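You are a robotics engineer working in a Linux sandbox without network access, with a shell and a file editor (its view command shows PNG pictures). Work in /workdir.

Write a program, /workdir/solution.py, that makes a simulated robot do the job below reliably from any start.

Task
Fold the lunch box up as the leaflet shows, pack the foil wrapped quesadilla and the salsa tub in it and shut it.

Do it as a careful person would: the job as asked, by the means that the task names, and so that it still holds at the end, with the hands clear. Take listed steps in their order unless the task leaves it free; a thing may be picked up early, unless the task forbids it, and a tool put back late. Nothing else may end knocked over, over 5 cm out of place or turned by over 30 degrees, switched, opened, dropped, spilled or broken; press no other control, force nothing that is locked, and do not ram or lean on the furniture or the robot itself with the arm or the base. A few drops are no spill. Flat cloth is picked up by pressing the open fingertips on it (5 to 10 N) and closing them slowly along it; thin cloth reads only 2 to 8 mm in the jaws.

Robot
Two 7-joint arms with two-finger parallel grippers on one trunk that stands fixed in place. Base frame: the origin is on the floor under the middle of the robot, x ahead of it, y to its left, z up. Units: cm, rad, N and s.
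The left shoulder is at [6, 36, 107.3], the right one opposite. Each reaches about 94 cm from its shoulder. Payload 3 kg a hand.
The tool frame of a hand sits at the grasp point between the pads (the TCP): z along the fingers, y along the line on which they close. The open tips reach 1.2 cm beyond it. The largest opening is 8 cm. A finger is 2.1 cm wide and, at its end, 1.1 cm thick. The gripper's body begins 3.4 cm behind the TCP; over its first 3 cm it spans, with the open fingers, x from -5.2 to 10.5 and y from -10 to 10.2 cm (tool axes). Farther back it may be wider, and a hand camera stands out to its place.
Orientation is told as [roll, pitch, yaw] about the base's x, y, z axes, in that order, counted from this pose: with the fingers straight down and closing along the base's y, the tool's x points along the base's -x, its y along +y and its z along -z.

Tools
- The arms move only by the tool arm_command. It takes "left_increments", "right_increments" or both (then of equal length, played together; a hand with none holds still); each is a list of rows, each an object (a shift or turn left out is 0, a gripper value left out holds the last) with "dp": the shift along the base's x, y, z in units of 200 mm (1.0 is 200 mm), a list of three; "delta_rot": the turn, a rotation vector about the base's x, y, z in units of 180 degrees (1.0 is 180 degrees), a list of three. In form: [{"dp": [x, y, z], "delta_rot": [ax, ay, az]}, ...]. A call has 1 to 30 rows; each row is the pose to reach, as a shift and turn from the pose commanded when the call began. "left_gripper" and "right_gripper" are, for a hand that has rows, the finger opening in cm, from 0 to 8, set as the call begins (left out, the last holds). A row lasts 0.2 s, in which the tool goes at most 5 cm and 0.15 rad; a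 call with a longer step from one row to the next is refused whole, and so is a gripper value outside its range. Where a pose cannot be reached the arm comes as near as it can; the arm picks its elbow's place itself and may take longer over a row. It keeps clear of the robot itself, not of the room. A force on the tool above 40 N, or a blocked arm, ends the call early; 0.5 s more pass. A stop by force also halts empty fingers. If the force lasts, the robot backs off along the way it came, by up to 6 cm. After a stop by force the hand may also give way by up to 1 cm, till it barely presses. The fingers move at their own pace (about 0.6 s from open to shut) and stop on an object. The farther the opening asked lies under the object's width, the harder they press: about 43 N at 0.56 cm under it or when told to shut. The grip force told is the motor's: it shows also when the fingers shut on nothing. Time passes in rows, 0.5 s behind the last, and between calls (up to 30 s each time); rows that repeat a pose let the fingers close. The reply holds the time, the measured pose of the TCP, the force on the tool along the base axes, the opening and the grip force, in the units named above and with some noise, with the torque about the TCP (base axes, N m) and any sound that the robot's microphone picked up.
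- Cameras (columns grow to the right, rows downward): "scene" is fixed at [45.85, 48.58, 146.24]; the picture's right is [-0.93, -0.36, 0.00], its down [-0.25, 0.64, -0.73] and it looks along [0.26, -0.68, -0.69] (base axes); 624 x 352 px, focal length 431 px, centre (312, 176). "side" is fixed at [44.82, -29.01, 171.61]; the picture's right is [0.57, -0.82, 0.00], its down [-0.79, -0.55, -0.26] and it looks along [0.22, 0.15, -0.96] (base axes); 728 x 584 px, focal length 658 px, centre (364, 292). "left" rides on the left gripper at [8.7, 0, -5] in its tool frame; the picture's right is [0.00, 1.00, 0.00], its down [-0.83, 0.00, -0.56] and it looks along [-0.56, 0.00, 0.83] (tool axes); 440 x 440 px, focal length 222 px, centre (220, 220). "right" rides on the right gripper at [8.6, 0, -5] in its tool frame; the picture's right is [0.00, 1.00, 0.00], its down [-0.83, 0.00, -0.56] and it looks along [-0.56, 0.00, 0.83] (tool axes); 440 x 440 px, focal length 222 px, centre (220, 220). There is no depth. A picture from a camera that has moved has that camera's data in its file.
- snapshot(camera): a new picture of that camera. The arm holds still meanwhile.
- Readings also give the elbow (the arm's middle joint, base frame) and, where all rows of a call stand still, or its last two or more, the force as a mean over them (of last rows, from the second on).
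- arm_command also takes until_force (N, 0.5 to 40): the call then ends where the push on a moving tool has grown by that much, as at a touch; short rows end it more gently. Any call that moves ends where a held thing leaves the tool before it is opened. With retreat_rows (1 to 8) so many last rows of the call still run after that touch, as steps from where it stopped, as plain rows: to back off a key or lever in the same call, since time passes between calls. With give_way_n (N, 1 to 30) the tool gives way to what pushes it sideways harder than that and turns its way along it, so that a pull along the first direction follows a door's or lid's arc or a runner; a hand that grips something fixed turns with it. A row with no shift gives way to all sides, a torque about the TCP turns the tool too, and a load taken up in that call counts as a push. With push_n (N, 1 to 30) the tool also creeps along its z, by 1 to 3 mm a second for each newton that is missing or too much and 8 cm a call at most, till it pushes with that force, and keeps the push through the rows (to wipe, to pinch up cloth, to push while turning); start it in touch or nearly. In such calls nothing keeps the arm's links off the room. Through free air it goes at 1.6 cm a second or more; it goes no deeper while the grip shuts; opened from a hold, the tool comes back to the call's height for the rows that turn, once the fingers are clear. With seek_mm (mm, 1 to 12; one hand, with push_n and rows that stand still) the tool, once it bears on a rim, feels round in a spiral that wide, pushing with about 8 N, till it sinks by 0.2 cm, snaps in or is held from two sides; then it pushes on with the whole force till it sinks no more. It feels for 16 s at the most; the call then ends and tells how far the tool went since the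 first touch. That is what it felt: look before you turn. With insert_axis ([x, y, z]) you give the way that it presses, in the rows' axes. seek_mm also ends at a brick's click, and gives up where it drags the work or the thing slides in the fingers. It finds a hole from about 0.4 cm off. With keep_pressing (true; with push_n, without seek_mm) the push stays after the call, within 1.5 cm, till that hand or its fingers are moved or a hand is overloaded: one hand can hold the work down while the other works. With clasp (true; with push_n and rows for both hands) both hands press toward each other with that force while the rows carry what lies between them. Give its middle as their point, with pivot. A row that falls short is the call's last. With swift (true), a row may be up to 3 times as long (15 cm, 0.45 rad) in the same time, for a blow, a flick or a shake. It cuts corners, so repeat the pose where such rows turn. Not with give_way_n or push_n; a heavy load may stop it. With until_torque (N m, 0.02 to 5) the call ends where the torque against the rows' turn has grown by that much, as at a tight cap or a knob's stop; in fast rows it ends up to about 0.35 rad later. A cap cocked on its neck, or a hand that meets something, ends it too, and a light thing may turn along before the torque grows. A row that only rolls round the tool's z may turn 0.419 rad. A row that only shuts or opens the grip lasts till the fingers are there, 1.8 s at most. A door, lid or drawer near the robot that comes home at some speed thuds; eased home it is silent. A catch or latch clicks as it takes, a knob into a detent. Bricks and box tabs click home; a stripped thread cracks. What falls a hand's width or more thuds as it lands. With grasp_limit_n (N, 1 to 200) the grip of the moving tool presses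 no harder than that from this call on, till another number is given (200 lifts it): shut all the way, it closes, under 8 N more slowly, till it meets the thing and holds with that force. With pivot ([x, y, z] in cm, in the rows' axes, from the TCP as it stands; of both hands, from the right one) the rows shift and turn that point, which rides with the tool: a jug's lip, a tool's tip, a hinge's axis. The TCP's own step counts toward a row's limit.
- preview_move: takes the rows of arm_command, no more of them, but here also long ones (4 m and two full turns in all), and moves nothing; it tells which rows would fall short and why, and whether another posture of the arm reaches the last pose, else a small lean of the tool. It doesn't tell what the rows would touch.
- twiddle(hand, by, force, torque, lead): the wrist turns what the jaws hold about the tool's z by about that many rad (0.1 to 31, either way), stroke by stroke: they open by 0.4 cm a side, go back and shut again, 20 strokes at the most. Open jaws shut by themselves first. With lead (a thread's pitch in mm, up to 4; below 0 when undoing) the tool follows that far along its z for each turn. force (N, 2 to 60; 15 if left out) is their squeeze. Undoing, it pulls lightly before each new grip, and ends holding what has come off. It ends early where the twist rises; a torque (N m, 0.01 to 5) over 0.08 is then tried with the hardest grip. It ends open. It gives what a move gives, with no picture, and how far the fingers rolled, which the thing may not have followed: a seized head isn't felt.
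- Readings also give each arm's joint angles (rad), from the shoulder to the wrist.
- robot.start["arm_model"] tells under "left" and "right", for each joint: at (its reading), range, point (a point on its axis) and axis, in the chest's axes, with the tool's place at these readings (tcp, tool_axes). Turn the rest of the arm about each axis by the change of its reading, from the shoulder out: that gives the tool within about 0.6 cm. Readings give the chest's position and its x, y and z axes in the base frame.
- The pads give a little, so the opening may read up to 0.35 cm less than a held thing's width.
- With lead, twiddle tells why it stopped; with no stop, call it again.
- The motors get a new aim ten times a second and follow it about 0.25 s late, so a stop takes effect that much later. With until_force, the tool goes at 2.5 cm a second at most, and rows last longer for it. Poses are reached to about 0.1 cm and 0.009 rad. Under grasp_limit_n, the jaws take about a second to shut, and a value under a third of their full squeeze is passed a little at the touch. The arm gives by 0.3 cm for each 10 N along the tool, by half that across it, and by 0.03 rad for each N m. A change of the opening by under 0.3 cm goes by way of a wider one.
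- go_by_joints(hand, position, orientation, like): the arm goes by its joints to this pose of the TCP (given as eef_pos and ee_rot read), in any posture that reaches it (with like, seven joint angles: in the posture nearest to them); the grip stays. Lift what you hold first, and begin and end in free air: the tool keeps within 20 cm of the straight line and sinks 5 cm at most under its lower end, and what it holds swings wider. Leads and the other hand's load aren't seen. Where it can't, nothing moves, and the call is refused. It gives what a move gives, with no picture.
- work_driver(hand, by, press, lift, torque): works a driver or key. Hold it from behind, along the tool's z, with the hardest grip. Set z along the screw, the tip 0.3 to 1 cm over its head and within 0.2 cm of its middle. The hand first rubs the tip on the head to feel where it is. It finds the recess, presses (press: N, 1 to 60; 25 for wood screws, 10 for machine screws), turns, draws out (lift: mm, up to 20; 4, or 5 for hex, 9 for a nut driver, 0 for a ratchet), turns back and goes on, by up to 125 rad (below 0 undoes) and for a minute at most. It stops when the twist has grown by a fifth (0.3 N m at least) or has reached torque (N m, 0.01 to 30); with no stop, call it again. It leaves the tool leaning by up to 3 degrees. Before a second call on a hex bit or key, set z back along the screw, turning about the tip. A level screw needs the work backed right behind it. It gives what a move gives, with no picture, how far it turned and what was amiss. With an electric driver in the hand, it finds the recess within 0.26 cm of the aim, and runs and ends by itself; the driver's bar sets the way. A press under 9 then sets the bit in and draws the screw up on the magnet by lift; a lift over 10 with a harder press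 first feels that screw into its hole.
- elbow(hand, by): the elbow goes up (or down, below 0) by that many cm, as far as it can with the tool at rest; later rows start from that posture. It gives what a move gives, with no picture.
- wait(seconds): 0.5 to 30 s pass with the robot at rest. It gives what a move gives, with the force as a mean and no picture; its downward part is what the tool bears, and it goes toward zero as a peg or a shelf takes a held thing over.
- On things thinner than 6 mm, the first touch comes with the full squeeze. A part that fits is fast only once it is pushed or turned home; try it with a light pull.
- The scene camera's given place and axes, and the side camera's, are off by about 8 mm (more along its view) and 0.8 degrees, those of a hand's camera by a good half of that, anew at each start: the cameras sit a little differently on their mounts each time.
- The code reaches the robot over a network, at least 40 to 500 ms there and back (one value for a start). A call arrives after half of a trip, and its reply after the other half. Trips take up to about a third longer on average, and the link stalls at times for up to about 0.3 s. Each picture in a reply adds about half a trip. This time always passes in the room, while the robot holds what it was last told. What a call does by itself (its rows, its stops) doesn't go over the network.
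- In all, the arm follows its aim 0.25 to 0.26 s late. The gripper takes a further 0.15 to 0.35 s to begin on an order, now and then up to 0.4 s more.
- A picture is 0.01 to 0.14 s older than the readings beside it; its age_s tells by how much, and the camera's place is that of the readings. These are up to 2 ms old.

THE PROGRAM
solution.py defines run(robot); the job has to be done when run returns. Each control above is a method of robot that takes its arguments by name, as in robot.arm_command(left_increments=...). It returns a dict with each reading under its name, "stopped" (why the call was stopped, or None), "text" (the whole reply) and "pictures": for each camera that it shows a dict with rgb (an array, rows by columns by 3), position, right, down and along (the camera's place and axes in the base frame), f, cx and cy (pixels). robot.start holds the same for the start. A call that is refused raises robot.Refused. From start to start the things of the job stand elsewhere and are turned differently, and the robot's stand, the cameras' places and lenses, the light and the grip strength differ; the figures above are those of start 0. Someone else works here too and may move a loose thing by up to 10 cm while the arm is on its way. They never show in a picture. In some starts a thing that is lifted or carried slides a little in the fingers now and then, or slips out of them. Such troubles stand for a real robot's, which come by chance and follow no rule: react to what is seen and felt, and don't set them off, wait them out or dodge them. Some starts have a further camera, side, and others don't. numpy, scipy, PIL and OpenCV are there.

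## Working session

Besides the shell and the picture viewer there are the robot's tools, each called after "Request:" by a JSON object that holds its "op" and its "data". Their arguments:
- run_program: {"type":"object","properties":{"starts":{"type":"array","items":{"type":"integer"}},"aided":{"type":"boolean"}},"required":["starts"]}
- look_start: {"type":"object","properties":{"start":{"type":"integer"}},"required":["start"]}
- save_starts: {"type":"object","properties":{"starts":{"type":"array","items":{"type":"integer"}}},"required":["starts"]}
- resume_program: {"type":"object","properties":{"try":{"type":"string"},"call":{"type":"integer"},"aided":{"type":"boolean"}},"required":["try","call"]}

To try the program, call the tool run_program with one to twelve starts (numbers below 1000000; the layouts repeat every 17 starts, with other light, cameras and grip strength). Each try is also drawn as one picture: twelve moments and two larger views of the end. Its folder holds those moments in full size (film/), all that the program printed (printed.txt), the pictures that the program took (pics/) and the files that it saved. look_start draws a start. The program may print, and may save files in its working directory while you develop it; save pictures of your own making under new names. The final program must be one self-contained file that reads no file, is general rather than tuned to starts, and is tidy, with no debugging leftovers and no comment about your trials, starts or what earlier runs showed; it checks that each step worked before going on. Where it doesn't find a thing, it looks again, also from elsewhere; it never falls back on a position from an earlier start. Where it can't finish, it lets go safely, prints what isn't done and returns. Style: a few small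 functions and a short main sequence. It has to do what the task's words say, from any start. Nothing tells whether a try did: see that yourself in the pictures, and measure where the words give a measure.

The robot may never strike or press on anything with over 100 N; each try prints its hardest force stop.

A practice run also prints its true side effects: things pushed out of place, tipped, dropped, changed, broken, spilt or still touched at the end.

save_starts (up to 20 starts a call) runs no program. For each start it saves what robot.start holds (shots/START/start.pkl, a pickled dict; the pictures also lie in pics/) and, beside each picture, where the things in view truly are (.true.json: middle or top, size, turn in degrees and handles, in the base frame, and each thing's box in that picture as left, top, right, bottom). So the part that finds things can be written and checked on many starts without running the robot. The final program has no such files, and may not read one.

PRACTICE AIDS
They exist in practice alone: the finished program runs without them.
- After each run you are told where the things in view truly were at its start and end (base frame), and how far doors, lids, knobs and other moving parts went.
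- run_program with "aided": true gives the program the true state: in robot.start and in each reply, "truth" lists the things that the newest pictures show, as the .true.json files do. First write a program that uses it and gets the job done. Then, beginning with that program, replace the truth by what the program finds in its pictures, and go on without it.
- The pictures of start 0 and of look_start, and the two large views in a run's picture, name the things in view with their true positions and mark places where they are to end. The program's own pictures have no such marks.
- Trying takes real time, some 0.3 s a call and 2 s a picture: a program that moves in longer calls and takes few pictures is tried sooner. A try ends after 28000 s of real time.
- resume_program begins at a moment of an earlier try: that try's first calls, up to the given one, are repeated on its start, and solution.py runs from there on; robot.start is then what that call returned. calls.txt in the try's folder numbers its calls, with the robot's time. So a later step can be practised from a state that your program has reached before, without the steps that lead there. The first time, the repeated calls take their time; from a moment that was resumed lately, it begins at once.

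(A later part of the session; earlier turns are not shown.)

```bash
cd /workdir && cat src/b_sight.py
```

```text
# ---------------------------------------------------------------- shapes

def mirrored(half):
    return half + [(-u, v) for u, v in half[::-1]]


def lunch_box():
    """Each panel's parent, a point and the direction of its crease, its outline in the flat blank and its faces."""
    panels = {
        'floor': (None, (0, 0), X, mirrored([(8.33, -5.27), (8.33, 5.27)])),
        'front': ('floor', (0, -5.27), -X, mirrored([(8, -10.25), (8, -5.27)])),
        'back': ('floor', (0, 5.27), X, mirrored([(8, 5.27), (8, 10.33)])),
        'lid': ('back', (0, 10.33), X, mirrored([(7.2, 10.33), (7.2, 20.5)])),
        'tuck': ('lid', (0, 20.5), X, mirrored([(6.7, 20.5), (6.7, 23.2), (6.1, 24.45), (4.8, 25)]))}
    ear = [(8, 5.55), (12.5, 5.55), (12.87, 5.95), (12.87, 8.55), (10.4, 10.05), (8, 10.2)]
    for side, k in (('left ', -1), ('right ', 1)):
        for name, parent, crease, outline in (
                ('side', 'floor', 8.33, [(8.33, -5.4), (13.43, -5.4), (13.43, 5.4), (8.33, 5.4)]),
                ('rim', side + 'side', 13.43, [(13.43, -5.05), (14.11, -5.05), (14.11, 5.05), (13.43, 5.05)]),
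                ('inner', side + 'rim', 14.11, [(14.11, -5.05), (19.15, -4.7), (19.15, 4.7), (14.11, 5.05)]),
                ('front ear', 'front', 8, [(u, -v) for u, v in ear]),
                ('back ear', 'back', 8, ear),
                ('wing', 'lid', 7.2, [(7.2, 10.55), (8.65, 10.95), (10.1, 12.65), (11.4, 15), (11.4, 18.55), (7.2, 19.9)])):
            panels[side + name] = (parent, (k * crease, 0), -k * Y, [(k * u, v) for u, v in outline])
    return {name: (*panel, (0, .3)) for name, panel in panels.items()}


def lying(outline, faces):
    return {'floor': (None, (0, 0), X, outline, faces)}


class Thing:
    """A thing of convex panels, where it is believed to be and how far each crease is folded."""

    def __init__(self, name, panels):
        self.name, self.panels, self.frame = name, panels, None
        self.folds = dict.fromkeys(panels, 0.)

    def corners(self, frame, folds):
        """For each panel, the corners of its two faces."""
        placed, result = {None: (frame.origin, frame.axes)}, []
        for name, (parent, crease, axis, outline, faces) in self.panels.items():
            (p, R), turn, pivot = placed[parent], rot(axis, folds[name]), np.array([*crease, .15])
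            p, R = placed[name] = p + R @ (pivot - turn @ pivot), R @ turn
            result.append(p + np.array([[(u, v, w) for u, v in outline] for w in faces]) @ R.T)
        return result


TUB = lying([(2.1 * cosd(a), 2.1 * sind(a)) for a in range(0, 360, 20)], (1.7, 2))
QUESADILLA = lying([(4.4 * cosd(a), 4.6 * sind(a) - 2.3) for a in range(0, 181, 20)], (1, 1.7))


# ---------------------------------------------------------------- sight

class Picture:
    """A hand camera's picture as warmth: 1 on the table's wood, 0 on white card or foil."""

    def __init__(self, data, camera):
        self.camera, self.place, self.focal = camera, np.array(data['position']), data['f']
        self.axes = np.array([data['right'], data['down'], data['along']])
        self.centre = np.array([data['cx'], data['cy']]) - .5
        red, _, blue = cv2.split(np.log(cv2.GaussianBlur(np.float32(data['rgb']), (0, 0), .7) + 6))
        self.colour = red - blue

    def pixels(self, points, error):
        """Projects points; error is the camera's shift and small turn on its mount."""
        seen = (points - self.place) @ self.axes.T
        seen = seen + error[:3] + np.cross(np.radians(error[3:]), seen)
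        return self.centre + self.focal * seen[..., :2] / np.maximum(seen[..., 2:], .1)

    def warmth(self, pixels, wood):
        """NaN outside the picture and where the hand's own fingers may be."""
        x, y = np.float32(np.moveaxis(pixels, -1, 0))
        colour = cv2.remap(self.colour, x, y, cv2.INTER_LINEAR)
        inside = (abs(x - self.centre[0]) < self.centre[0] - 1) & (y > 1) & (y < self.centre[1] + .3 * self.focal)
        return np.where(inside, 1 + (colour - wood) / .4, np.nan)


def like_wood(warmth):
    return 1.5 - 2.5 * abs(warmth - 1)


class Sight:
    """Finds things by their outlines against the wood, and learns how the cameras sit on the hands."""

    CELL = .4

    def __init__(self):
        self.error = dict(left=np.zeros(6), right=np.zeros(6))
        self.wood, self.table = {}, 74.
        self.xs, self.ys = np.arange(10, 100, self.CELL), np.arange(-80, 45, self.CELL)

    def learn_wood(self, pictures):
        for camera in self.error:
            colours = np.array([p.colour[:len(p.colour) * 2 // 3] for p in pictures if p.camera == camera])
            counts, bins = np.histogram(colours, 50, (.2, .7))
            peak = bins[np.convolve(counts, np.ones(9), 'same').argmax()]
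            self.wood[camera] = np.median(colours[abs(colours - peak) < .1])

    def map(self, pictures, height, measure):
        """A measure of the warmth all over a level plane, averaged over the pictures with the nearest foremost."""
        grid = np.stack(np.broadcast_arrays(self.xs[:, None], self.ys, self.table + height), -1)
        warmth = np.array([p.warmth(p.pixels(grid, self.error[p.camera]), self.wood[p.camera]) for p in pictures])
        weights = np.isfinite(warmth) * [(np.linalg.norm(grid - p.place, axis=2) / 40) ** -6 for p in pictures]
        return np.float32(np.nansum(weights * measure(warmth).clip(0, 1), 0) / (weights.sum(0) + 1e-3))

    def table_sides(self, pictures):
        """The x of the table's front edge and the y of its right end."""
        bare = self.map(pictures, 0, like_wood)
        rise = np.r_[-np.ones(5), np.ones(5)]
        front = np.correlate(bare[:, abs(self.ys) < 35].mean(1), rise, 'same')[self.xs < 55].argmax()
        right = np.correlate(bare[front:front + 75].mean(0), rise, 'same')[self.ys < -35].argmax()
        return self.xs[front] - self.CELL / 2, self.ys[right] - self.CELL / 2

    def search(self, thing, pictures, yaws, blocked=()):
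        """The best match of the thing's footprint on the whole table, as score and frame."""
        pale = self.map(pictures, thing.panels['floor'][-1][1], lambda warmth: 1.5 - 2 * warmth)
        for outline in blocked:
            cv2.fillConvexPoly(pale, self.cells(outline), 0, shift=4)
        best, half = (-1, None), 70 if len(thing.panels) > 1 else 20
        for yaw in yaws:
            inside = np.zeros((2 * half + 1,) * 2, np.float32)
            for corners in thing.corners(Frame((0, 0, 0), yaw), thing.folds):
                if corners[..., 2].max() < 2.5:
                    cv2.fillConvexPoly(inside, self.cells(corners[0], -half * self.CELL), 1, shift=4)
            ring = cv2.dilate(inside, cv2.getStructuringElement(cv2.MORPH_ELLIPSE, (5, 5))) - inside
            score = cv2.filter2D(pale, -1, inside / inside.sum() - ring / ring.sum())
            i, j = np.unravel_index(score.argmax(), score.shape)
            if score[i, j] > best[0]:
                best = score[i, j], Frame((self.xs[i], self.ys[j], self.table), yaw)
        return best

    def cells(self, points, corner=None):
        return np.int32(16 * (points[:, :2] - (corner or (self.xs[0], self.ys[0])))[:, ::-1] / self.CELL)

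    def edges(self, corners, picture, reach):
        """Pairs points on the expected outline with the nearest change from card to wood across it."""
        polygons = [picture.pixels(c, self.error[picture.camera]).clip(-3000, 3000) for c in corners]
        covered, samples, first = np.zeros(picture.colour.shape, np.uint8), [], 0
        for solid, polygon in zip(corners, polygons):
            cv2.fillConvexPoly(covered, cv2.convexHull(np.int32(16 * polygon.reshape(-1, 2))), 1, shift=4)
            count = solid.shape[1]
            for a, b in zip(range(count), np.roll(range(count), -1)):
                along = polygon[1, b] - polygon[1, a]
                normal = np.array([along[1], -along[0]]) / (np.linalg.norm(along) + 1e-9)
                normal *= np.sign(normal @ (polygon[1, a] - polygon[1].mean(0)))
                face = first + count * int(normal @ (polygon[1, a] - polygon[0, a]) > 0)
                number = 1 + int(min(np.linalg.norm(solid[0, b] - solid[0, a]) / .6, np.linalg.norm(along) / 3))
                samples += [(face + a, face + b, (i + .5) / number, *normal) for i in range(number)]
            first += 2 * count
        samples = np.reshape(samples, (-1, 5))
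        at, normals = picture.pixels(on_edges(corners, samples), self.error[picture.camera]), samples[:, 3:]
        offsets = np.arange(-reach - 2, reach + 2.1, .5)
        lines = np.float32(at[:, None] + normals[:, None] * offsets[:, None])
        profile = picture.warmth(lines, self.wood[picture.camera]).clip(-.4, 1.2)
        hidden = cv2.remap(covered, lines[..., 0], lines[..., 1], cv2.INTER_NEAREST)[:, abs(offsets - 3) < 1.1].any(1)
        visible = ~hidden & np.isfinite(profile[:, abs(offsets) < 3]).all(1)
        rise = np.nan_to_num(np.diff(profile))
        step = cv2.filter2D(rise, -1, np.array([[.3, .7, 1, 1, 1, 1, 1, .7, .3]]), borderType=cv2.BORDER_CONSTANT)
        middles = offsets[1:] - .25
        peak = (step - .15 * abs(middles) / reach).argmax(1)
        weights = np.maximum(rise, 0) * (abs(middles - middles[peak, None]) < 2.1) + 1e-9
        found = visible & (step[np.arange(len(peak)), peak] > .45)
        targets = (at * normals).sum(1) + weights @ middles / weights.sum(1)
        return samples[found], targets[found], visible.sum()

    def fit(self, thing, pictures, creases=(), reaches=(16, 8, 4, 3), calibrate=False):
        """Moves the thing and these creases onto the pictured outline. Returns the share of it that matches."""
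        frame, folds = thing.frame, thing.folds
        first = np.r_[frame.origin[:2], frame.yaw, [folds[c] for c in creases]]
        doubt = np.r_[3, 3, 10, [15] * len(creases)]
        if calibrate:
            first, doubt = np.r_[first, np.zeros(12)], np.r_[doubt, [.35] * 12]

        def place(x):
            if calibrate:
                self.error = dict(left=x[-12:-6], right=x[-6:])
            thing.frame, thing.folds = Frame((*x[:2], self.table), x[2]), {**folds, **dict(zip(creases, x[3:]))}
            return thing.corners(thing.frame, thing.folds)

        def misfit(x):
            corners = place(x)
            errors = [(p.pixels(on_edges(corners, samples), self.error[p.camera]) * samples[:, 3:]).sum(1) - targets
                      for p, (samples, targets, _) in zip(pictures, pairs)]
            return np.concatenate(errors + [(x - first) / doubt])
        x = first
        for reach in reaches:
            corners = place(x)
            pairs = [self.edges(corners, p, reach) for p in pictures]
            x = least_squares(misfit, x, loss='cauchy', f_scale=reach / 4, x_scale=doubt, max_nfev=8).x
        slack = np.repeat([1 + .15 * p.focal / np.linalg.norm(p.place - frame.origin) for p in pictures],
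                          [len(samples) for samples, _, _ in pairs])
        return (abs(misfit(x)[:-len(x)]) < slack).sum() / (6 + sum(visible for _, _, visible in pairs))


def on_edges(corners, samples):
    """The points that samples name by two corners and a fraction of the way between them."""
    points = np.vstack([c.reshape(-1, 3) for c in corners])
    start, end = points[samples[:, :2].T.astype(int)]
    return start + samples[:, 2:3] * (end - start)
```

```bash
cd /workdir && cat src/c_job.py && cat src/probe.py && cat mkd.sh mk2.sh lg.sh
```

```text
# ---------------------------------------------------------------- keeping track of things

class Job(Rig):
    """The robot with what it knows of the table, the box and the food, and what each hand holds."""

    def __init__(self, robot):
        super().__init__(robot)
        self.sight, self.box = Sight(), Thing('lunch box', lunch_box())
        self.food = Thing('quesadilla', QUESADILLA), Thing('salsa tub', TUB)
        self.pictures, self.holder, self.carried, self.packed = [], None, None, []
        self.edge = self.right_end = None

    def at(self, x, y):
        """The frame of a box that stands there, square to the robot."""
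        return Frame((x, y, self.sight.table), -90)

    def frame(self, arm):
        return self.box.frame.of(arm)

    def snap(self, *arms):
        pictures = []
        for arm in arms:
            self.call('snapshot', camera=arm.name)
            pictures.append(Picture(self.reply['pictures'][arm.name], arm.name))
        return pictures

    def survey(self):
        """Pictures the table all round from above."""
        def pose(arm, camera):
            return self.at(50, -10).of(arm).pose((19, 0, 28), hand(camera))
        for arm in self.arms:
            arm.fly(pose(arm, 270), grip=None if self.carried else 8)
        self.pictures = []
        for camera in (200, 270, 450, 360):
            self.play({arm: [pose(arm, 360), pose(arm, camera)] if camera == 450 else [pose(arm, camera)]
                       for arm in self.arms})
            self.pictures += self.snap(*self.arms)

    def find_box(self, pictures, creases=(), spread=40, **options):
        box = self.box
        yaws = np.arange(-spread, spread, 4) + (box.frame.yaw if box.frame else 0)
        box.frame = self.sight.search(box, pictures, yaws)[1]
        check(self.sight.fit(box, pictures, creases, **options) > .5, 'the box is not in sight')

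    def find_food(self, food, pictures):
        """Searches all of the table that the right arm serves, except where the box is."""
        blocked = [c[0] for c in self.box.corners(self.box.frame, self.box.folds) if c[..., 2].min() < self.sight.table + 1]
        blocked.append(np.array([(0, 10), (120, 10), (120, 60), (0, 60)]))
        yaws, before = range(0, 360, 10) if food is self.food[0] else [0], food.frame
        for _ in range(3):
            score, food.frame = self.sight.search(food, pictures, yaws, blocked)
            if score > .55 and self.sight.fit(food, pictures, reaches=(8, 5, 4)) > .55:
                return
            blocked.append(food.corners(food.frame, food.folds)[0][0])
        food.frame = before
        raise Failed(f'the {food.name} is not in sight')

    def park(self, arm):
        arm.fly(self.at(52, -10).of(arm).pose((23, 0, 23), hand(0)))

    def view(self, arm):
        x, y, _ = self.box.frame.origin
        arm.fly(self.at(np.clip(x + 2, 44, 56), y).of(arm).pose((15, 0, 23), hand(0)), elbow_out=1 - arm.side)

    def look(self, arm, expected=None, fly=True):
        """Measures where the box is, and the creases for which an angle is expected."""
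        if fly:
            self.view(arm)
        self.box.folds.update(expected or {})
        check(self.sight.fit(self.box, self.snap(arm), list(expected or ())) > .4, 'the box is not as expected')
        return self.frame(arm)


# ---------------------------------------------------------------- DEV PROBE
import pickle, sys
np.set_printoptions(precision=2, suppress=True, linewidth=200)
LOG = open('log.txt', 'w'); TRUTH = {}; FRESH = set(); COUNT = [0]; LAST = {}
def say(*a): print(*a, file=LOG, flush=True)
def note(r):
    t = r.get('truth')
    if t:
        if isinstance(t, dict): t = t.get('things', t)
        TRUTH.update({x['name']: x for x in t}); FRESH.clear(); FRESH.update(x['name'] for x in t)
def abbr(n): return ''.join(w[0] for w in n[10:].split()).upper() if n != 'lunch box lid' else 'LID'
def truebox(): t = TRUTH['lunch box']; return Frame([*t['centre'][:2], 74.], t['yaw'])
def angles():
    if 'lunch box' not in TRUTH: return ''
    b = TRUTH['lunch box']
    return ' '.join(f"{abbr(n)}={t['now']:.0f}{'' if n in FRESH else '?'}" for n, t in sorted(TRUTH.items()) if 'now' in t and abs(t['now']) > 1.5) + f" @{b['centre'][0]},{b['centre'][1]},{b['yaw']:.0f}" + (f" tilt{b['tilt']}" if b['tilt'] else '')
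def caller():
    f = sys._getframe(2)
    while f.f_back and (f.f_code.co_qualname.startswith(('Rig.', 'Arm.', '_', 'Job.snap', 'Job.look', 'Job.view', 'Job.park', 'Job.find', 'grip_card', 'lift_off', 'stand_on')) or f.f_code.co_name[0] == '<'): f = f.f_back
    return f'{f.f_code.co_name}:{f.f_lineno-f.f_code.co_firstlineno}'
_call0 = Rig.call
def _call(self, control, **a):
    if not COUNT[0]: note(self.robot.start)
    where = caller()
    try: stopped = _call0(self, control, **a)
    except Failed as e: say('   REFUSED', where, str(e)[:300]); raise
    COUNT[0] += 1; r = self.reply; note(r); o = f'[{COUNT[0]}] {where}'; f = lambda v, n=2: ' '.join(f'{x:.{n}f}' for x in v)
    for arm in self.arms:
        p, F = arm.pose[0], arm.force
        if arm.name in LAST and np.linalg.norm(p-LAST[arm.name][0]) < .05 and np.linalg.norm(F) < 2.5 and abs(arm.gap-LAST[arm.name][1]) < .2: continue
        LAST[arm.name] = p, arm.gap
        if 'lunch box' in TRUTH: B = truebox().of(arm); p, F = B.local(p), F @ B.axes
        o += f' {arm.name[0]}[{f(p, 1)}] F[{f(F, 1)}] g{arm.gap:.2f}'
        q = arm.reading('joint angles')
        if abs(q[4]) > 2.4 or q[5] < -.45: o += f' q[{f(q, 1)}]'
    extra = [l for l in r['text'].split('\n') if ':' not in l[:22] and not l.startswith(('left_', 'right_', 'stops so far')) and 'joints allow' not in l and l]
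    say(o, '|', angles(), *re.findall('heard.*', r['text']))
    if stopped: say('   STOP', stopped[:200])
    elif extra and control == 'arm_command': say('   NOTE', ' '.join(extra)[:300])
    if control == 'snapshot':
        keep = {k: v for k, v in r.items() if k not in ('text', 'truth', 'pictures')}
        pickle.dump(dict(where=where, picture=r['pictures'][a['camera']], camera=a['camera'], reply=keep, truth=dict(TRUTH), fresh=set(FRESH)), open(f'look{COUNT[0]:03d}.pkl', 'wb'))
    return stopped
Rig.call = _call

OVERRIDE = True; RETRY = False
NAMES={'front':'front wall','back':'back wall','lid':'lid','tuck':'tuck flap',**{f'{s} {a}':f'{s} {b}' for s in('left','right') for a,b in (('side','outer wall'),('rim','wall top'),('inner','inner wall'),('front ear','front ear'),('back ear','back ear'),('wing','lid wing'))}}
def truefold(c): return TRUTH.get('lunch box '+NAMES[c], {}).get('now', 0.)
_fit0 = Sight.fit
def _fit(self, thing, pictures, creases=(), **k):
    prior = dict(frame=(*thing.frame.origin, thing.frame.yaw), folds=dict(thing.folds), creases=list(creases), error=dict(self.error), wood=dict(self.wood), table=self.table, thing=thing.name, options=k)
    pickle.dump(prior, open(f'fit{COUNT[0]:03d}_{thing.name[:4]}.pkl', 'wb'))
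    q = _fit0(self, thing, pictures, creases, **k); n = {'quesadilla': 'foil wrapped quesadilla'}.get(thing.name, thing.name); t = TRUTH.get(n)
    o = f'   FIT {caller()} {thing.name} q={q:.2f}'
    if t:
        B = Frame([*t['centre'][:2], 74.], t['yaw']); o += f" err {B.local(thing.frame.origin)} {wrap(thing.frame.yaw-B.yaw):.1f}{'' if n in FRESH else '?'} prior {B.local(np.array(prior['frame'][:3]))[:2]}"
        o += ''.join(f' {c} {thing.folds[c]:.0f}/{truefold(c):.0f}' for c in creases)
        if OVERRIDE and n == 'lunch box' and len(pictures) == 1:
            thing.frame = Frame([*t['centre'][:2], self.table], t['yaw']); thing.folds.update({c: truefold(c) for c in creases}); q = .9
    else: o += f' at {thing.frame.origin} {wrap(thing.frame.yaw):.0f} ' + ''.join(f' {c} {thing.folds[c]:.0f}' for c in creases)
    say(o); return q
Sight.fit = _fit
_Failed0 = Failed.__init__
def _Failed(self, *a): _Failed0(self, *a); say('   FAILED', caller(), str(a[0])[:200])
Failed.__init__ = _Failed
_attempt0 = attempt
def attempt(job, step, *a):
    say('==', step.__name__, 't', job.reply['time_s'])
    if RETRY: return _attempt0(job, step, *a)
    try: step(job, *a)
    except Failed as e: return e
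#!/bin/bash
cd /workdir; ./mk2.sh src/a_core.py src/b_sight.py src/c_job.py src/d_steps.py src/probe.py "$@"
#!/bin/bash
cd /workdir; cat "$@" > solution.py; python3 -m py_compile solution.py
#!/bin/bash
cd /workdir; d=$(ls -d runs/* | tail -${1:-1}); for x in $d; do echo $x; sed -E 's/ [LR](BE|FE|IW|OW|WT)=(8[7-9]|9[0-3])\??//g' $x/log.txt | cut -c1-250; done
```

```bash
cd /workdir && cat src/d_steps.py
```

```text
# ---------------------------------------------------------------- fingers on the card

def face(crease, flat, up, a, r):
    """The point r from the crease on the outside of a panel that is folded by a, and the outside's normal."""
    normal = sind(a) * flat - cosd(a) * up
    return crease + r * (cosd(a) * flat + sind(a) * up) + .15 * normal, normal


def bearing(frame, contact, turn, gap=0., toward=None, overlap=0.):
    """The pose in which a fingertip bears on a panel: the one that lies toward a direction, or else both, shut."""
    point, normal = contact
    sides = (-1, 1) if toward is None else (np.sign(turn[:, 1] @ toward),)
    finger = np.array([(x, k * (gap / 2 + back * (1.1 + .41 * d)), 1.2 - d)
                       for k in sides for x in (-1, 1) for back in (0, 1) for d in (0, 1.6)])
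    tip = np.array([0, np.mean(sides) * (gap / 2 + (1.1 + .41 * overlap if overlap else .55)), 1.2 - overlap])
    return frame.pose(point + normal * ((tip - finger) @ turn.T @ normal).max(), turn, tip)


def standing(frame, u, v, w, turn):
    """The pose with the fingertips over (u, v) and their lowest corner at w."""
    return frame.pose((u, v, w + .9 * abs(turn[2, 0])), turn)


def on_front(frame, u, lean, fold, depth=2.2, tipped=0.):
    """The pose that grips the front wall at this fold, with the floor tipped up about its back crease."""
    foot, a = np.array([u, 5.27 - 10.54 * cosd(tipped), .15 + 10.54 * sind(tipped)]), fold + tipped
    return frame.pose(foot + (4.93 - depth) * np.array([0, -cosd(a), sind(a)]), rot(X, 90 - a) @ hand(0, lean))


def grip_card(arm):
    arm.stay(grip=0)
    check(.12 < arm.gap < .6, 'the card is not in the fingers')


def stand_on(arm, frame, u, v, turn, newtons):
    arm.reach(standing(frame, u, v, .8, turn))
    arm.press(newtons)


def lift_off(arm, height=0.):
    arm.shift(1.6 * Z, step=.5)
    if height:
        arm.shift(height * Z)


# ---------------------------------------------------------------- making room

def feel_table(job):
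    arm = job.left
    x, y, _ = max(job.box.frame.point(PRESS_POINTS.reshape(-1, 3)), key=lambda point: -abs(point[1] + 3))
    arm.fly(job.at(x, y).of(arm).pose((0, 0, 2), hand(0)), 10 * Z, 0, elbow_out=3)
    arm.stay(10, push_n=5)
    check(arm.force[2] > 2.5, 'the table was not felt')
    job.sight.table = arm.aim[0][2] - 1.5
    lift_off(arm)
    job.park(arm)


def get_bearings(job):
    """Finds the blank, then learns from it the table's height and how the cameras sit."""
    job.survey()
    job.sight.learn_wood(job.pictures)
    job.find_box(job.pictures, spread=180, calibrate=True)
    feel_table(job)
    job.find_box(job.pictures, spread=8, calibrate=True)
    job.edge, job.right_end = job.sight.table_sides(job.pictures)
    for food in job.food:
        job.find_food(food, job.pictures)


def grasp_turn(job, food):
    """The turn of the hand that closes across the food and keeps best clear of the wall beside the table."""
    def cost(option):
        camera, skew = option
        outline = np.array([(10.5, 0, 0), (-5.2, 0, 0), (2.2, 10.2, 0), (2.2, -10.2, 0), (-2.2, 10.2, 0), (-2.2, -10.2, 0)])
        beyond = job.right_end + 1 - food.frame.origin[1] - (outline @ hand(camera)[1]).min()
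        return max(beyond, 0) + abs(skew) / 15 * (food is job.food[0]) + abs(camera - 180) / 200
    skews = range(-30, 31, 15) if food is job.food[0] else range(0, 180, 15)
    options = [(food.frame.yaw % 180 + half + skew, skew) for half in (0, 180, 360) for skew in skews]
    return hand(min((option for option in options if 95 < option[0] < 395), key=cost)[0])


def pick(job, food):
    """Takes the food by its upper part, so that the hand need not go deep into the box."""
    arm = job.right
    if job.carried is food and arm.gap > 3:
        return
    job.carried = None

    def pose(height):
        return food.frame.point((0, 0, height)), grasp_turn(job, food)
    for _ in range(4):
        before = food.frame.origin
        arm.fly(pose(10), 6 * Z, 7.4)
        job.find_food(food, job.snap(arm))
        if np.linalg.norm(food.frame.origin - before) < 1.5:
            break
    arm.move(pose(5))
    arm.reach(pose(food.panels['floor'][-1][1] + .25), step=1.5)
    arm.stay(3, grip=0, grasp_limit_n=15)
    check(3.5 < arm.gap < 5.2, f'the {food.name} is not in the fingers')
    job.carried = food
    arm.shift(8 * Z, step=2.5)


def put(job, pose):
    arm, food = job.right, job.carried
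    check(arm.gap > 3, f'the {food.name} slipped out')
    arm.reach(pose, step=1)
    arm.stay(grip=arm.gap + .6, grasp_limit_n=200)
    job.carried = None
    arm.shift(4 * Z, step=1.5)


def set_aside(job, food):
    """Moves food that lies within the sweep of the flaps to a free place by the table's right end."""
    sight = job.sight
    if not job.carried and food.corners(food.frame, food.folds)[0][..., 1].max() < -36.5:
        return
    free = np.uint8(sight.map(job.pictures, 0, like_wood) > .4)
    for thing in job.food:
        outline = thing.corners(thing.frame, thing.folds)[0][0]
        cv2.fillConvexPoly(free, sight.cells(outline), int(thing is food), shift=4)
        cv2.polylines(free, [sight.cells(outline)], True, int(thing is food), 7 if thing is food else 1, shift=4)
    y = max(job.right_end + 12, -43)
    room = cv2.distanceTransform(free, cv2.DIST_L2, 3)[:, np.searchsorted(sight.ys, y)] * sight.CELL
    x = sight.xs[(10 * np.minimum(room, 6.5) - abs(sight.xs - 50)).argmax()]
    pick(job, food)
    food.frame, height = Frame((x, y, sight.table), 0), food.panels['floor'][-1][1] + .3
    job.right.move((food.frame.point((0, 0, 9)), hand(180)), (food.frame.point((0, 0, 4)), hand(180)), step=3)
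    put(job, (food.frame.point((0, 0, height)), hand(180)))
    job.right.shift(6 * Z)
    job.find_food(food, job.snap(job.right))


PRESS_POINTS = np.array([[(-10.3, 7.5, 0), (10.3, 7.5, 0)], [(0, -3, 0), (0, 19, 0)],
                         [(-10.5, -2, 0), (5, 17, 0)], [(10.5, -2, 0), (-5, 17, 0)]])


def drag(job, goal):
    """Two fingertips pull the blank along. It slips under them, so they go a quarter farther than it should."""
    start, middle = job.box.frame, np.array([0, 4, 0])
    turn = np.clip(1.25 * wrap(goal.yaw - start.yaw), -50, 50)
    shift = 1.25 * (goal.point(middle) - start.point(middle))

    def frame_at(f):
        yaw = start.yaw + f * turn
        return Frame(start.point(middle) + f * shift - rot(Z, yaw) @ middle, yaw)

    def azimuth(pair):
        return np.degrees(np.arctan2(*(pair[0] - pair[1])[1::-1]))

    def awkward(pair):
        nearest = min(frame_at(f).point(pair)[:, 0].min() for f in (0, 1))
        return abs(wrap(start.yaw + azimuth(pair) + turn / 2 - 72)) + 20 * max(0, job.edge + 3 - nearest)
    pair = min([*PRESS_POINTS, *PRESS_POINTS[:, ::-1]], key=awkward)

    def poses(fractions, heights):
        return {arm: [frame_at(f).pose(point + w * Z, hand(azimuth(pair) + 90 + 90 * arm.side)) for f in fractions]
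                for arm, point, w in zip(job.arms, pair, heights)}
    for arm, (pose,) in poses([0], (8, 8)).items():
        arm.fly(pose, grip=0, elbow_out=4 if arm is job.left or pose[0][0] > job.left.aim[0][0] else -2)
    job.play(poses([0], (.7, .7)), step=2)
    job.play({arm: [arm.aim] * 5 for arm in job.arms}, push_n=7)
    try:
        job.play(poses(np.linspace(0, 1, 8)[1:], [arm.aim[0][2] - 1.2 - start.origin[2] for arm in job.arms]), step=1)
    finally:
        job.box.frame = frame_at(.8)
        job.play({arm: [(arm.aim[0] + w * Z, arm.aim[1]) for w in (.2, .5, 1.5, 8)] for arm in job.arms})


def bring_to_edge(job):
    """Turns the blank in the open, then lays it with its front wall over the table's edge."""
    for _ in range(12):
        for arm in job.arms:
            job.view(arm)
        job.find_box(job.snap(*job.arms), ('front', 'back') if job.box.folds['front'] else ())
        goal, (u, v, _) = job.at(job.edge + 7.2, -9), job.at(job.edge + 7.2, -9).local(job.box.frame.origin)
        turn = abs(wrap(goal.yaw - job.box.frame.yaw))
        if turn < 4 and abs(u) < 1.5 and abs(v) < .8:
            return
        drag(job, goal if turn < 25 else job.at(max(job.edge + 13, 40), -11))
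    raise Failed('the blank does not follow the fingers')


# ---------------------------------------------------------------- front and back walls

def lift_front(job):
    """The right hand holds the blank down while a pad of the left lifts the overhanging wall, then grips it."""
    left, right = job.arms
    frame, turn = job.frame(left), rot(X, 17) @ hand(0, -8)

    def pad(a, overlap, bite, gap=7.):
        r = 4.93 - bite
        edge = face(np.array([6.1, -5.27, .15]), -Y, Z, a, r)[0]
        return frame.pose(edge + overlap * rot(X, 17) @ -Z, turn, (0, -np.sign(turn[1, 1]) * gap / 2, 1.2))
    left.fly(pad(0, -3.5, -2.5), 6 * Z, 7, elbow_out=7)
    right.fly(standing(job.frame(right), 6, 5.8, 4, hand(0, -6)), 4 * Z, 8, elbow_out=7)
    right.reach(standing(job.frame(right), 6, 5.8, .8, hand(0, -6)))
    left.reach(*[pad(0, 1.2, bite) for bite in (-1.5, -.6, .4)], step=.5)
    right.press(26)
    job.box.frame = Frame(frame.point((0, .5, 0)), frame.yaw)
    frame = job.frame(left)
    lifting = (0, 1.2, 0), (12, 1.2, .2), (25, 1.2, .15), (40, 1.63, .1), (60, 2.2, .1)
    left.move(*[pad(a, *keyed(a, lifting)) for a in (3, 7, 12, 18, 25, 32, 39, 46, 53, 60, 67)], step=1)
    for gap in (4.5, 2, 0):
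        left.move(pad(69, 2.2, 0, max(gap, .3)), grip=gap)
    check(.12 < left.gap < .6, 'the front wall is not in the fingers')


def raise_front(job):
    """Creases the back wall by tipping the floor up, and folds the front wall far over so that it stays up."""
    left, right = job.arms
    bring_to_edge(job)
    lift_front(job)
    frame, turn = job.frame(right), hand(270, 30)

    def wall(fold, tipped=0):
        return on_front(frame.of(left), 6.1, -8, fold, tipped=tipped)
    lift_off(right)
    right.move(standing(frame, 11.4, 12, 3, hand(0)), standing(frame, 11.4, 12, 3, turn), standing(frame, 11.4, 7.8, 1.5, turn))
    stand_on(right, frame, 11.4, 7.8, turn, 14)
    left.move(*[wall(69 - a, a) for a in (*range(0, 69, 4), *range(60, 19, -5))], step=1.5)
    lift_off(right)
    right.move(standing(frame, 11.4, 10, 8, turn), standing(frame, 11.4, 20, 14, turn))
    left.move(wall(65, 5), wall(80, 2.5), wall(88, 2))
    left.move(wall(90), wall(90), grip=1)
    left.reach(wall(90))
    grip_card(left)
    left.move(*[wall(a) for a in (95, 100, 105, 110, 114, 118, *range(112, 71, -8))], step=1.5)
    left.let_go()
    job.look(right, dict(front=60, back=19))
    check(job.box.folds['front'] > 45 and job.box.folds['back'] > 9, 'the walls did not take their creases')


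def raise_back(job):
    """The left hand pins a side flap while the right sweeps the lid, and with it the back wall, far over."""
    left, right = job.arms
    frame, turn, start = job.frame(right), hand(270, 20), job.box.folds['back']
    crease = np.array([3.5, 5.27, .15])

    def by_edge(a, overlap, behind=0):
        return frame.pose(face(crease + behind * Y, Y, Z, a, 19.7)[0], turn, (1, 0, 1.2 - overlap))

    def by_face(a, r=None):
        return frame.pose(face(crease, Y, Z, a, r or np.interp(a, (75, 110, 140), (17.7, 16, 12)))[0], turn, (1, 0, 1.2))
    left.fly(standing(frame.of(left), 17, 0, 4, hand(0, -8)), 7 * Z, 6, elbow_out=5)
    stand_on(left, frame.of(left), 17, 0, hand(0, -8), 20)
    overlap = np.clip(19.7 * sind(start) - 1.5, 1.5, 4)
    right.fly(frame.offset(by_edge(start, 0), (8, 0, 12)), grip=0)
    right.fly(by_edge(start, -3, 1.5), 5 * Z)
    right.move(by_edge(start, overlap, 1.5))
    right.move(*[by_edge(a, np.interp(a, (start, 70), (overlap, 2))) for a in np.linspace(start, 70, 12)],
               *[by_face(a) for a in range(75, 141, 5)], step=2.5)
    right.move(by_face(146), step=.5)
    right.move(*[by_face(a) for a in range(140, 64, -5)], by_face(65, 23), step=3)
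    lift_off(left, 9)
    job.look(right, dict(front=60, back=70, lid=0))
    check(job.box.folds['back'] > 55, 'the back wall does not stay up')


# ---------------------------------------------------------------- ears and side walls

LEANING, UPRIGHT, LOCKED = (5.2, -27, 82, 2.2), (3.6, -2, 80, 2.2), (4.2, -33, 88, 1.8)


def holding(job, arm, grip, fold=None):
    u, lean, usual, depth = grip
    return on_front(job.frame(arm), u, lean, fold or usual, depth)


def release(job):
    if job.holder:
        job.holder[0].let_go(7)
        job.box.folds['front'] = 88 if job.holder[1] is LOCKED else 62
        job.holder = None


def hold_box(job, arm, grip, place):
    """The arm takes the front wall and stands the box at its place, unless it holds it so already."""
    u, lean, fold, depth = grip
    if job.holder != (arm, grip) or arm.gap < .12:
        release(job)
        job.park(arm.other)
        frame = job.look(arm, {crease: job.box.folds[crease] for crease in ('front', 'back')})
        near, loose = frame.origin[0] < 46, job.box.folds['front'] < 80
        first = [on_front(frame, u, -4 if near else lean, 76 if loose else fold, d) for d in (-1, depth)]
        arm.fly(first[0], 3 * Z if loose else frame.axes @ (5, -5, 4), 6 if loose else 3, elbow_out=7 if near else 4)
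        arm.reach(first[1], step=2)
        arm.stay(grip=3)
        grip_card(arm)
        job.holder, job.box.frame = (arm, grip), job.at(*place)
        last = on_front(job.frame(arm), u, -4 if near else lean, fold, depth)
        arm.move(frame.offset(first[1], .4 * Z), frame.offset(last, .4 * Z), step=2.5)
        arm.move(last, step=.3)
        arm.stay(grip=.9)
        arm.reach(holding(job, arm, grip))
        grip_card(arm)
    job.box.folds['front'] = fold
    return job.look(arm.other, dict(back=job.box.folds['back']))


# For each angle of an ear: the hand's camera, lean and roll, and the finger's place along and up the ear.
BACK_EAR_PAD = ((-18, 5, -30, 0, 4.2, 2.8), (0, 0, -30, 0, 4.1, 2.8), (30, -15, -30, 8, 3.8, 2.7),
                (60, -65, -30, 15, 3.6, 2.7), (90, -75, -28, 20, 3.6, 2.8))
BACK_EAR = (40, -80, -31, 12, 3.6, 2.8), (80, -88, -31, 14, 3.5, 2.8), (120, -95, -26, 20, 3.3, 3), (168, -98, -23, 23, 3.1, 3)
FRONT_EAR = (0, -20, -22, 0, 3.3, 2.2),
FRONT_EAR_LOCKED = (0, -30, -22, 10, 3.3, 2.6), (70, -60, -22, 20, 3.3, 2.8)


def on_ear(job, arm, wall, a, table, gap=0.):
    camera, lean, roll, r, up = keyed(a, table)
    k, fold = (1 if wall == 'back' else -1), job.box.folds[wall]
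    if table is BACK_EAR:
        lean += .35 * (88 - fold) * np.clip(a / 60 - 1, 0, 1)
    contact = face(np.array([8, k * (5.27 + up * cosd(fold)), .15 + up * sind(fold)]), X, rot(X, k * fold) @ Z, a, r)
    return bearing(job.frame(arm), contact, hand(camera, lean, roll), gap, contact[1] if gap else None)


def start_back_ear(job, arm):
    """A pad reaches in behind the ear, under the lid's wing, and turns it out to where shut fingers can get at it."""
    frame = job.frame(arm)
    path = [on_ear(job, arm, 'back', a, BACK_EAR_PAD, 7) for a in (-18, *range(-10, 101, 10), *range(90, 49, -10))]
    arm.fly(frame.offset(path[0], (5, 0, 3)), 5 * Z, 7, elbow_out=4 - 6 * arm.side)
    arm.move(frame.offset(path[0], (2.5, 0, .5)), path[0], step=3)
    arm.move(*path[1:], frame.offset(path[-1], (2, 0, 5.5)), step=1.5)
    job.box.folds[arm.name + ' back ear'] = 50


def fold_ear(job, arm, wall, table, start, top, **posture):
    """Folds an ear over to top; it springs back to about half of that."""
    frame = job.frame(arm)
    path = [on_ear(job, arm, wall, a, table) for a in np.linspace(start, top, 16)]
    first = frame.offset(path[0], (0, -1.2 * (start == 0), 0))
    arm.fly(frame.offset(first, (3, 0, 6)), grip=0, **posture)
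    arm.move(frame.offset(first, (1, 0, 4)), first, step=3)
    arm.move(*path, *path[-3:], step=1.2)
    back = [on_ear(job, arm, wall, a, table) for a in np.linspace(top, .42 * top, 8)]
    arm.move(*back, frame.offset(back[-1], (1, 0, 5)), step=2.5)
    job.box.folds[f'{arm.name} {wall} ear'] = .51 * top


def on_flap(a, r, v):
    return face(np.array([8.33, v, .15]), X, Z, a, r)


def crease_flap(job, arm, grip, folds, top):
    """The holder lifts the box so that a finger gets under the side flap's end, which is then folded up to top."""
    frame, holder, turn = job.frame(arm), arm.other, hand(0, -28)
    p, R = holding(job, holder, grip, folds[0])

    def lifted(f):
        return p + 4.3 * f * Z, frame.axes @ rot(-Y, 6 * f) @ frame.axes.T @ R

    def under(point, overlap):
        return frame.pose(point, turn, (-1, 0, 1.2 - overlap))

    def by_edge(a, overlap, out=0):
        return under((8.33 + 10.75 * cosd(a) + out, -3, .15 + 10.75 * sind(a)), overlap)
    holder.move(lifted(0), lifted(1), step=1)
    arm.fly(under((21, -3, 6.3), -2), 3 * Z, 0, elbow_out=4 - 6 * arm.side)
    arm.move(under((21, -3, 6.3), 3.5), under((19.7, -3, 6.3), 3.5), step=2)
    fractions = np.linspace(0, 1, 8)
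    job.play({arm: [under((19.5 - 2.9 * f ** 1.5, -3, 6.3 + .8 * f), 3.3) for f in fractions],
              holder: [lifted(1 - f) for f in fractions]}, step=.7)
    arm.move(*[by_edge(a, np.interp(a, (40, 70), (3.3, 2))) for a in range(45, 71, 5)], step=1.5)
    holder.move(holding(job, holder, grip, folds[1]), turn=.07)
    over = [bearing(frame, on_flap(a, 9, -3), turn) for a in np.linspace(72, top, 6)]
    arm.move(*over, *over[::-1], by_edge(60, 2), by_edge(50, 2), by_edge(42, 2, 1.5), by_edge(42, -5, 1.5), step=1.5)
    holder.move(holding(job, holder, grip), turn=.07)
    job.look(arm, {arm.name + ' side': 45, 'back': job.box.folds['back']})
    check(job.box.folds[arm.name + ' side'] > 30, 'the side flap does not stay up')


def roll_in(job, arm):
    """One finger stands the side flap up and rolls it over the ears, then the other closes on it from outside."""
    frame = job.frame(arm)

    def inner_wall(a):
        rim = min(.75 * a, 70)
        crease = np.array([8.33 - .7 * sind(rim), -.7, 5.24 + .7 * cosd(rim)])
        contact = face(crease, Z, -X, a, np.interp(a, (90, 145), (3.5, 3.4)))
        return bearing(frame, contact, hand(270, 0, np.interp(a, (40, 100), (20, 4))), 5, -X)
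    start = min(job.box.folds[arm.name + ' side'] - 6, 46)
    up = [bearing(frame, on_flap(a, 10.75, -.7), hand(270, 0, 20), 5, -X, 1.6) for a in np.linspace(start, 90, 8)]
    arm.fly(frame.offset(up[0], 1.5 * X), 6 * Z, 5, elbow_out=1 - 3 * arm.side)
    arm.move(*up, step=1.5)
    arm.move(*[inner_wall(a) for a in range(10, 141, 10)], step=1)
    arm.move(frame.pose((8, -.7, 1.9), hand(270, 0, 2)), step=.5)
    for gap in (3.2, 1.4):
        arm.stay(grip=gap)


def click_home(job, arm):
    """Pinches the double wall and presses on its rim with the palm until the tabs click into the floor."""
    pose = job.frame(arm).pose((8, -.7, 1.15), hand(270))
    for _ in range(3):
        arm.reach(pose, step=.3)
        arm.stay(3, grip=.85)
        arm.stay(12, push_n=28)
        arm.stay(3, grip=3)
        arm.aim = arm.pose
        if job.clicks >= 2:
            break
        arm.shift(Z)
        arm.stay(grip=1.4)
    arm.shift(7 * Z)
    check(job.clicks >= 2, 'the tabs did not click home')
    job.box.folds.update({f'{arm.name} {panel}': 90 for panel in ('side', 'rim', 'inner', 'front ear', 'back ear')}, front=88, back=88)


FIRST_PLACE, SECOND_PLACE, LAST_PLACE = (53, -10), (54, -17), (48, -5)


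def fold_right_ears(job):
    arm = job.right
    hold_box(job, job.left, LEANING, FIRST_PLACE)
    if job.box.folds['right back ear'] < 30:
        start_back_ear(job, arm)
    fold_ear(job, arm, 'front', FRONT_EAR, 0, 145, elbow_out=-2)
    job.look(arm, dict(back=job.box.folds['back']))
    fold_ear(job, arm, 'back', BACK_EAR, 30, 145)


def crease_right_flap(job):
    hold_box(job, job.left, LEANING, FIRST_PLACE)
    crease_flap(job, job.right, LEANING, (78, 72), 97)


def fold_left_ears(job):
    arm = job.left
    hold_box(job, job.right, UPRIGHT, FIRST_PLACE)
    fold_ear(job, arm, 'front', FRONT_EAR, 0, 145, elbow_out=10)


def lock_right_side(job):
    """The left hand keeps both walls upright, by the back wall and the front ear, while the right rolls its side in."""
    left, right = job.arms
    frame = hold_box(job, right, UPRIGHT, FIRST_PLACE)

    def clamp(u, v, w):
        return frame.pose((u, v, w), hand(180, 75), (-1.05, 3.1, 1.2))
    right.move(holding(job, right, UPRIGHT, 90), turn=.05)
    left.fly(clamp(14, 11, 7.5), 4 * Z, 6.2, elbow_out=4)
    left.move(clamp(8, 11, 5.9), clamp(8, 6.2, 5.9), step=1.5)
    left.reach(clamp(7.5, 5.45, 4.9), step=.6)
    left.stay(8, push_n=15, insert_axis=[0, 0, -1], keep_pressing=True)
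    release(job)
    job.look(right, {'front': 92, 'back': 87, 'right side': job.box.folds['right side']})
    check(min(job.box.folds['front'], job.box.folds['back']) > 81, 'the walls are not held upright')
    job.clicks = 0
    roll_in(job, right)
    left.aim = left.pose
    left.shift(1.5 * Z, step=.3)
    left.move(frame.offset(left.aim, (7, 1, 1)), frame.offset(left.aim, (10, 1, 9)))
    click_home(job, right)


def crease_left_flap(job):
    arm = job.left
    hold_box(job, job.right, LOCKED, SECOND_PLACE)
    if job.box.folds['left back ear'] < 30:
        start_back_ear(job, arm)
    fold_ear(job, arm, 'back', BACK_EAR, 35, 163, elbow_out=-1, bend=-.3)
    fold_ear(job, arm, 'front', FRONT_EAR_LOCKED, 55, 168, elbow_out=10)
    crease_flap(job, arm, LOCKED, (88, 88), 88)


def lock_left_side(job):
    hold_box(job, job.right, LOCKED, SECOND_PLACE)
    job.clicks = 0
    roll_in(job, job.left)
    release(job)
    click_home(job, job.left)


# ---------------------------------------------------------------- packing and shutting

def place_box(job):
    """Carries the open box to where both hands can get at it from the sides."""
    left = job.left
    hold_box(job, left, LOCKED, LAST_PLACE)
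    release(job)
    job.view(left)


def pack(job, food):
    arm, (u, v, w) = job.right, ((2.1, -.45, 1.9) if food is job.food[0] else (-2.5, -1.5, 2.1))
    pick(job, food)
    arm.move(job.frame(arm).pose((22, -3, 9), hand(270)))
    frame = job.look(job.left, fly=False).of(arm)
    arm.move(*[frame.pose(place, hand(270)) for place in ((u, -3, 9), (u, v, 4.8))], step=3)
    put(job, frame.pose((u, v, w), hand(270)))
    arm.move(*[frame.pose(place, hand(270)) for place in ((u, -3, 9), (22, -3, 9))])


HINGE = np.array([0, 5.53, 5.18])


def along_lid(a):
    return np.array([0, -sind(a), cosd(a)])


def fold_wing(job, arm):
    """From the side, one finger turns the lid's wing in, and both then pinch it flat against the lid."""
    frame, turn = job.frame(arm), hand(180, 70)
    crease = HINGE + 6.5 * along_lid(-3) + 7.2 * X
    path = [bearing(frame, face(crease, X, -Y, a, 3), turn, 4, -Y) for a in (*range(0, 91, 10), *range(99, 136, 9))]
    arm.fly(frame.offset(path[0], (5, 1.2, 0)), 6 * Z, 4, elbow_out=2 - 2 * arm.side)
    arm.move(frame.offset(path[0], 1.2 * Y), *path, step=1.5)
    arm.move(*[frame.pose(crease + (-2.5, -.2, 0), turn)] * 6, step=.5, grip=0, grasp_limit_n=15)
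    check(.35 < arm.gap < 2.2, 'the wing is not in the fingers')
    job.box.folds[arm.name + ' wing'] = 103


def leave_wing(job, arm):
    arm.stay(grip=5, grasp_limit_n=200)
    arm.move(job.frame(arm).offset(arm.aim, (8, 0, 1)), step=2)


def astride(frame, lid, flap, roll):
    """One finger on the lid and the other on its tuck flap, which that sets to the given fold."""
    turn = rot(X, roll) @ hand(0, -8)
    reach = 10.17 + .15 * np.tan(np.radians(flap / 2)) - 3.5 * sind(flap - 90 + lid - roll) / sind(flap)
    return frame.pose(HINGE + X + reach * along_lid(lid) + .15 * along_lid(lid - 90), turn, (0, np.sign(turn[1, 1]) * 1.75, 1.2))


# For each angle of the lid: the tuck flap's fold and the hand's roll.
SHUTTING = (-3, 110, -30), (60, 112, 15), (68, 110, 14), (76, 100, 9), (84, 92, 3), (91.5, 90, 0)


def fold_wings(job):
    left, right = job.arms
    frame = job.look(left, dict(lid=job.box.folds['lid']))
    top = [frame.pose(HINGE + 3.5 * X + r * along_lid(-3), hand(0, -12)) for r in (15.6, 11.6)]
    left.fly(top[0], 3 * Z, 4, elbow_out=5)
    left.move(top[1], step=2)
    grip_card(left)
    fold_wing(job, right)
    left.let_go(5, 4)
    left.move(frame.offset(left.aim, 18 * X))
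    fold_wing(job, left)
    leave_wing(job, right)


def shut_lid(job):
    """The right hand folds the tuck flap and leads it in behind the front wall; the left holds lid, then box, still."""
    left, right = job.arms
    frame = job.look(right, {'lid': 0})
    crease, turn = HINGE + X + 10.17 * along_lid(-3), rot(X, -30) @ hand(0, -8)
    path = [bearing(frame, face(crease, along_lid(-3), along_lid(87), a, 3.3), turn, 3.5, -Y) for a in range(0, 101, 10)]
    right.fly(frame.offset(path[0], 1.5 * Y), 5 * Z, 3.5)
    right.move(*path, astride(frame, *SHUTTING[0]), step=1.5)
    leave_wing(job, left)
    job.box.folds['tuck'] = 110

    def rim(u, w):
        return job.frame(left).pose((u, 0, w), hand(180, 80), (-1.05, 0, 1.2))
    left.move(rim(15, 10), grip=6, step=2.5)
    frame = job.look(left, fly=False).of(right)
    left.move(rim(8.2, 7), step=2.5)
    left.reach(rim(8.05, 5.9))
    left.stay(8, push_n=15, insert_axis=[0, 0, -1], keep_pressing=True)
    right.move(*[astride(frame, a, *keyed(a, SHUTTING)) for a in (*range(0, 61, 5), 63, 66, 69, 72, 76, 80, 84, 88, 91.5)], step=1.2)
    lift_off(right, 8)
    left.aim = left.pose
    lift_off(left)
    left.move(frame.of(left).offset(left.aim, (8, 0, 8)))
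    job.look(right, dict(lid=90, tuck=90))


# ---------------------------------------------------------------- the job

def recover(job):
    """Frees both hands from the box and looks the table over afresh."""
    for arm in job.arms:
        arm.aim = arm.pose
        if arm is job.left or not job.carried:
            arm.stay(grip=max(arm.gap, 3), grasp_limit_n=200)
        arm.shift(Z, step=.5)
        arm.shift(-6 * arm.aim[1][:, 2], step=2)
        arm.shift(max(0, job.sight.table + 24 - arm.aim[0][2]) * Z)
    job.holder = None
    if job.edge:
        job.survey()
        job.find_box(job.pictures, [crease for crease, fold in job.box.folds.items() if 5 < fold < 85])


def attempt(job, step, *arguments):
    """Does a step, with two more tries if it fails. Returns None, or the last problem."""
    problem = None
    for _ in range(3):
        try:
            if problem:
                recover(job)
            return step(job, *arguments)
        except Failed as failure:
            problem = failure
    return problem


def run(robot):
    job = Job(robot)
    steps = [(get_bearings,), *[(set_aside, food) for food in job.food], (raise_front,), (raise_back,),
             (fold_right_ears,), (crease_right_flap,), (fold_left_ears,), (lock_right_side,),
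             (crease_left_flap,), (lock_left_side,), (place_box,), *[(pack, food) for food in job.food],
             (fold_wings,), (shut_lid,)]
    for number, step in enumerate(steps):
        problem = attempt(job, *step)
        if problem:
            print(f'Stopped: {problem}. Not done:', ', '.join(s[0].__name__.replace('_', ' ') for s in steps[number:]))
            return
    print('The lunch box is folded, packed and shut.')
```

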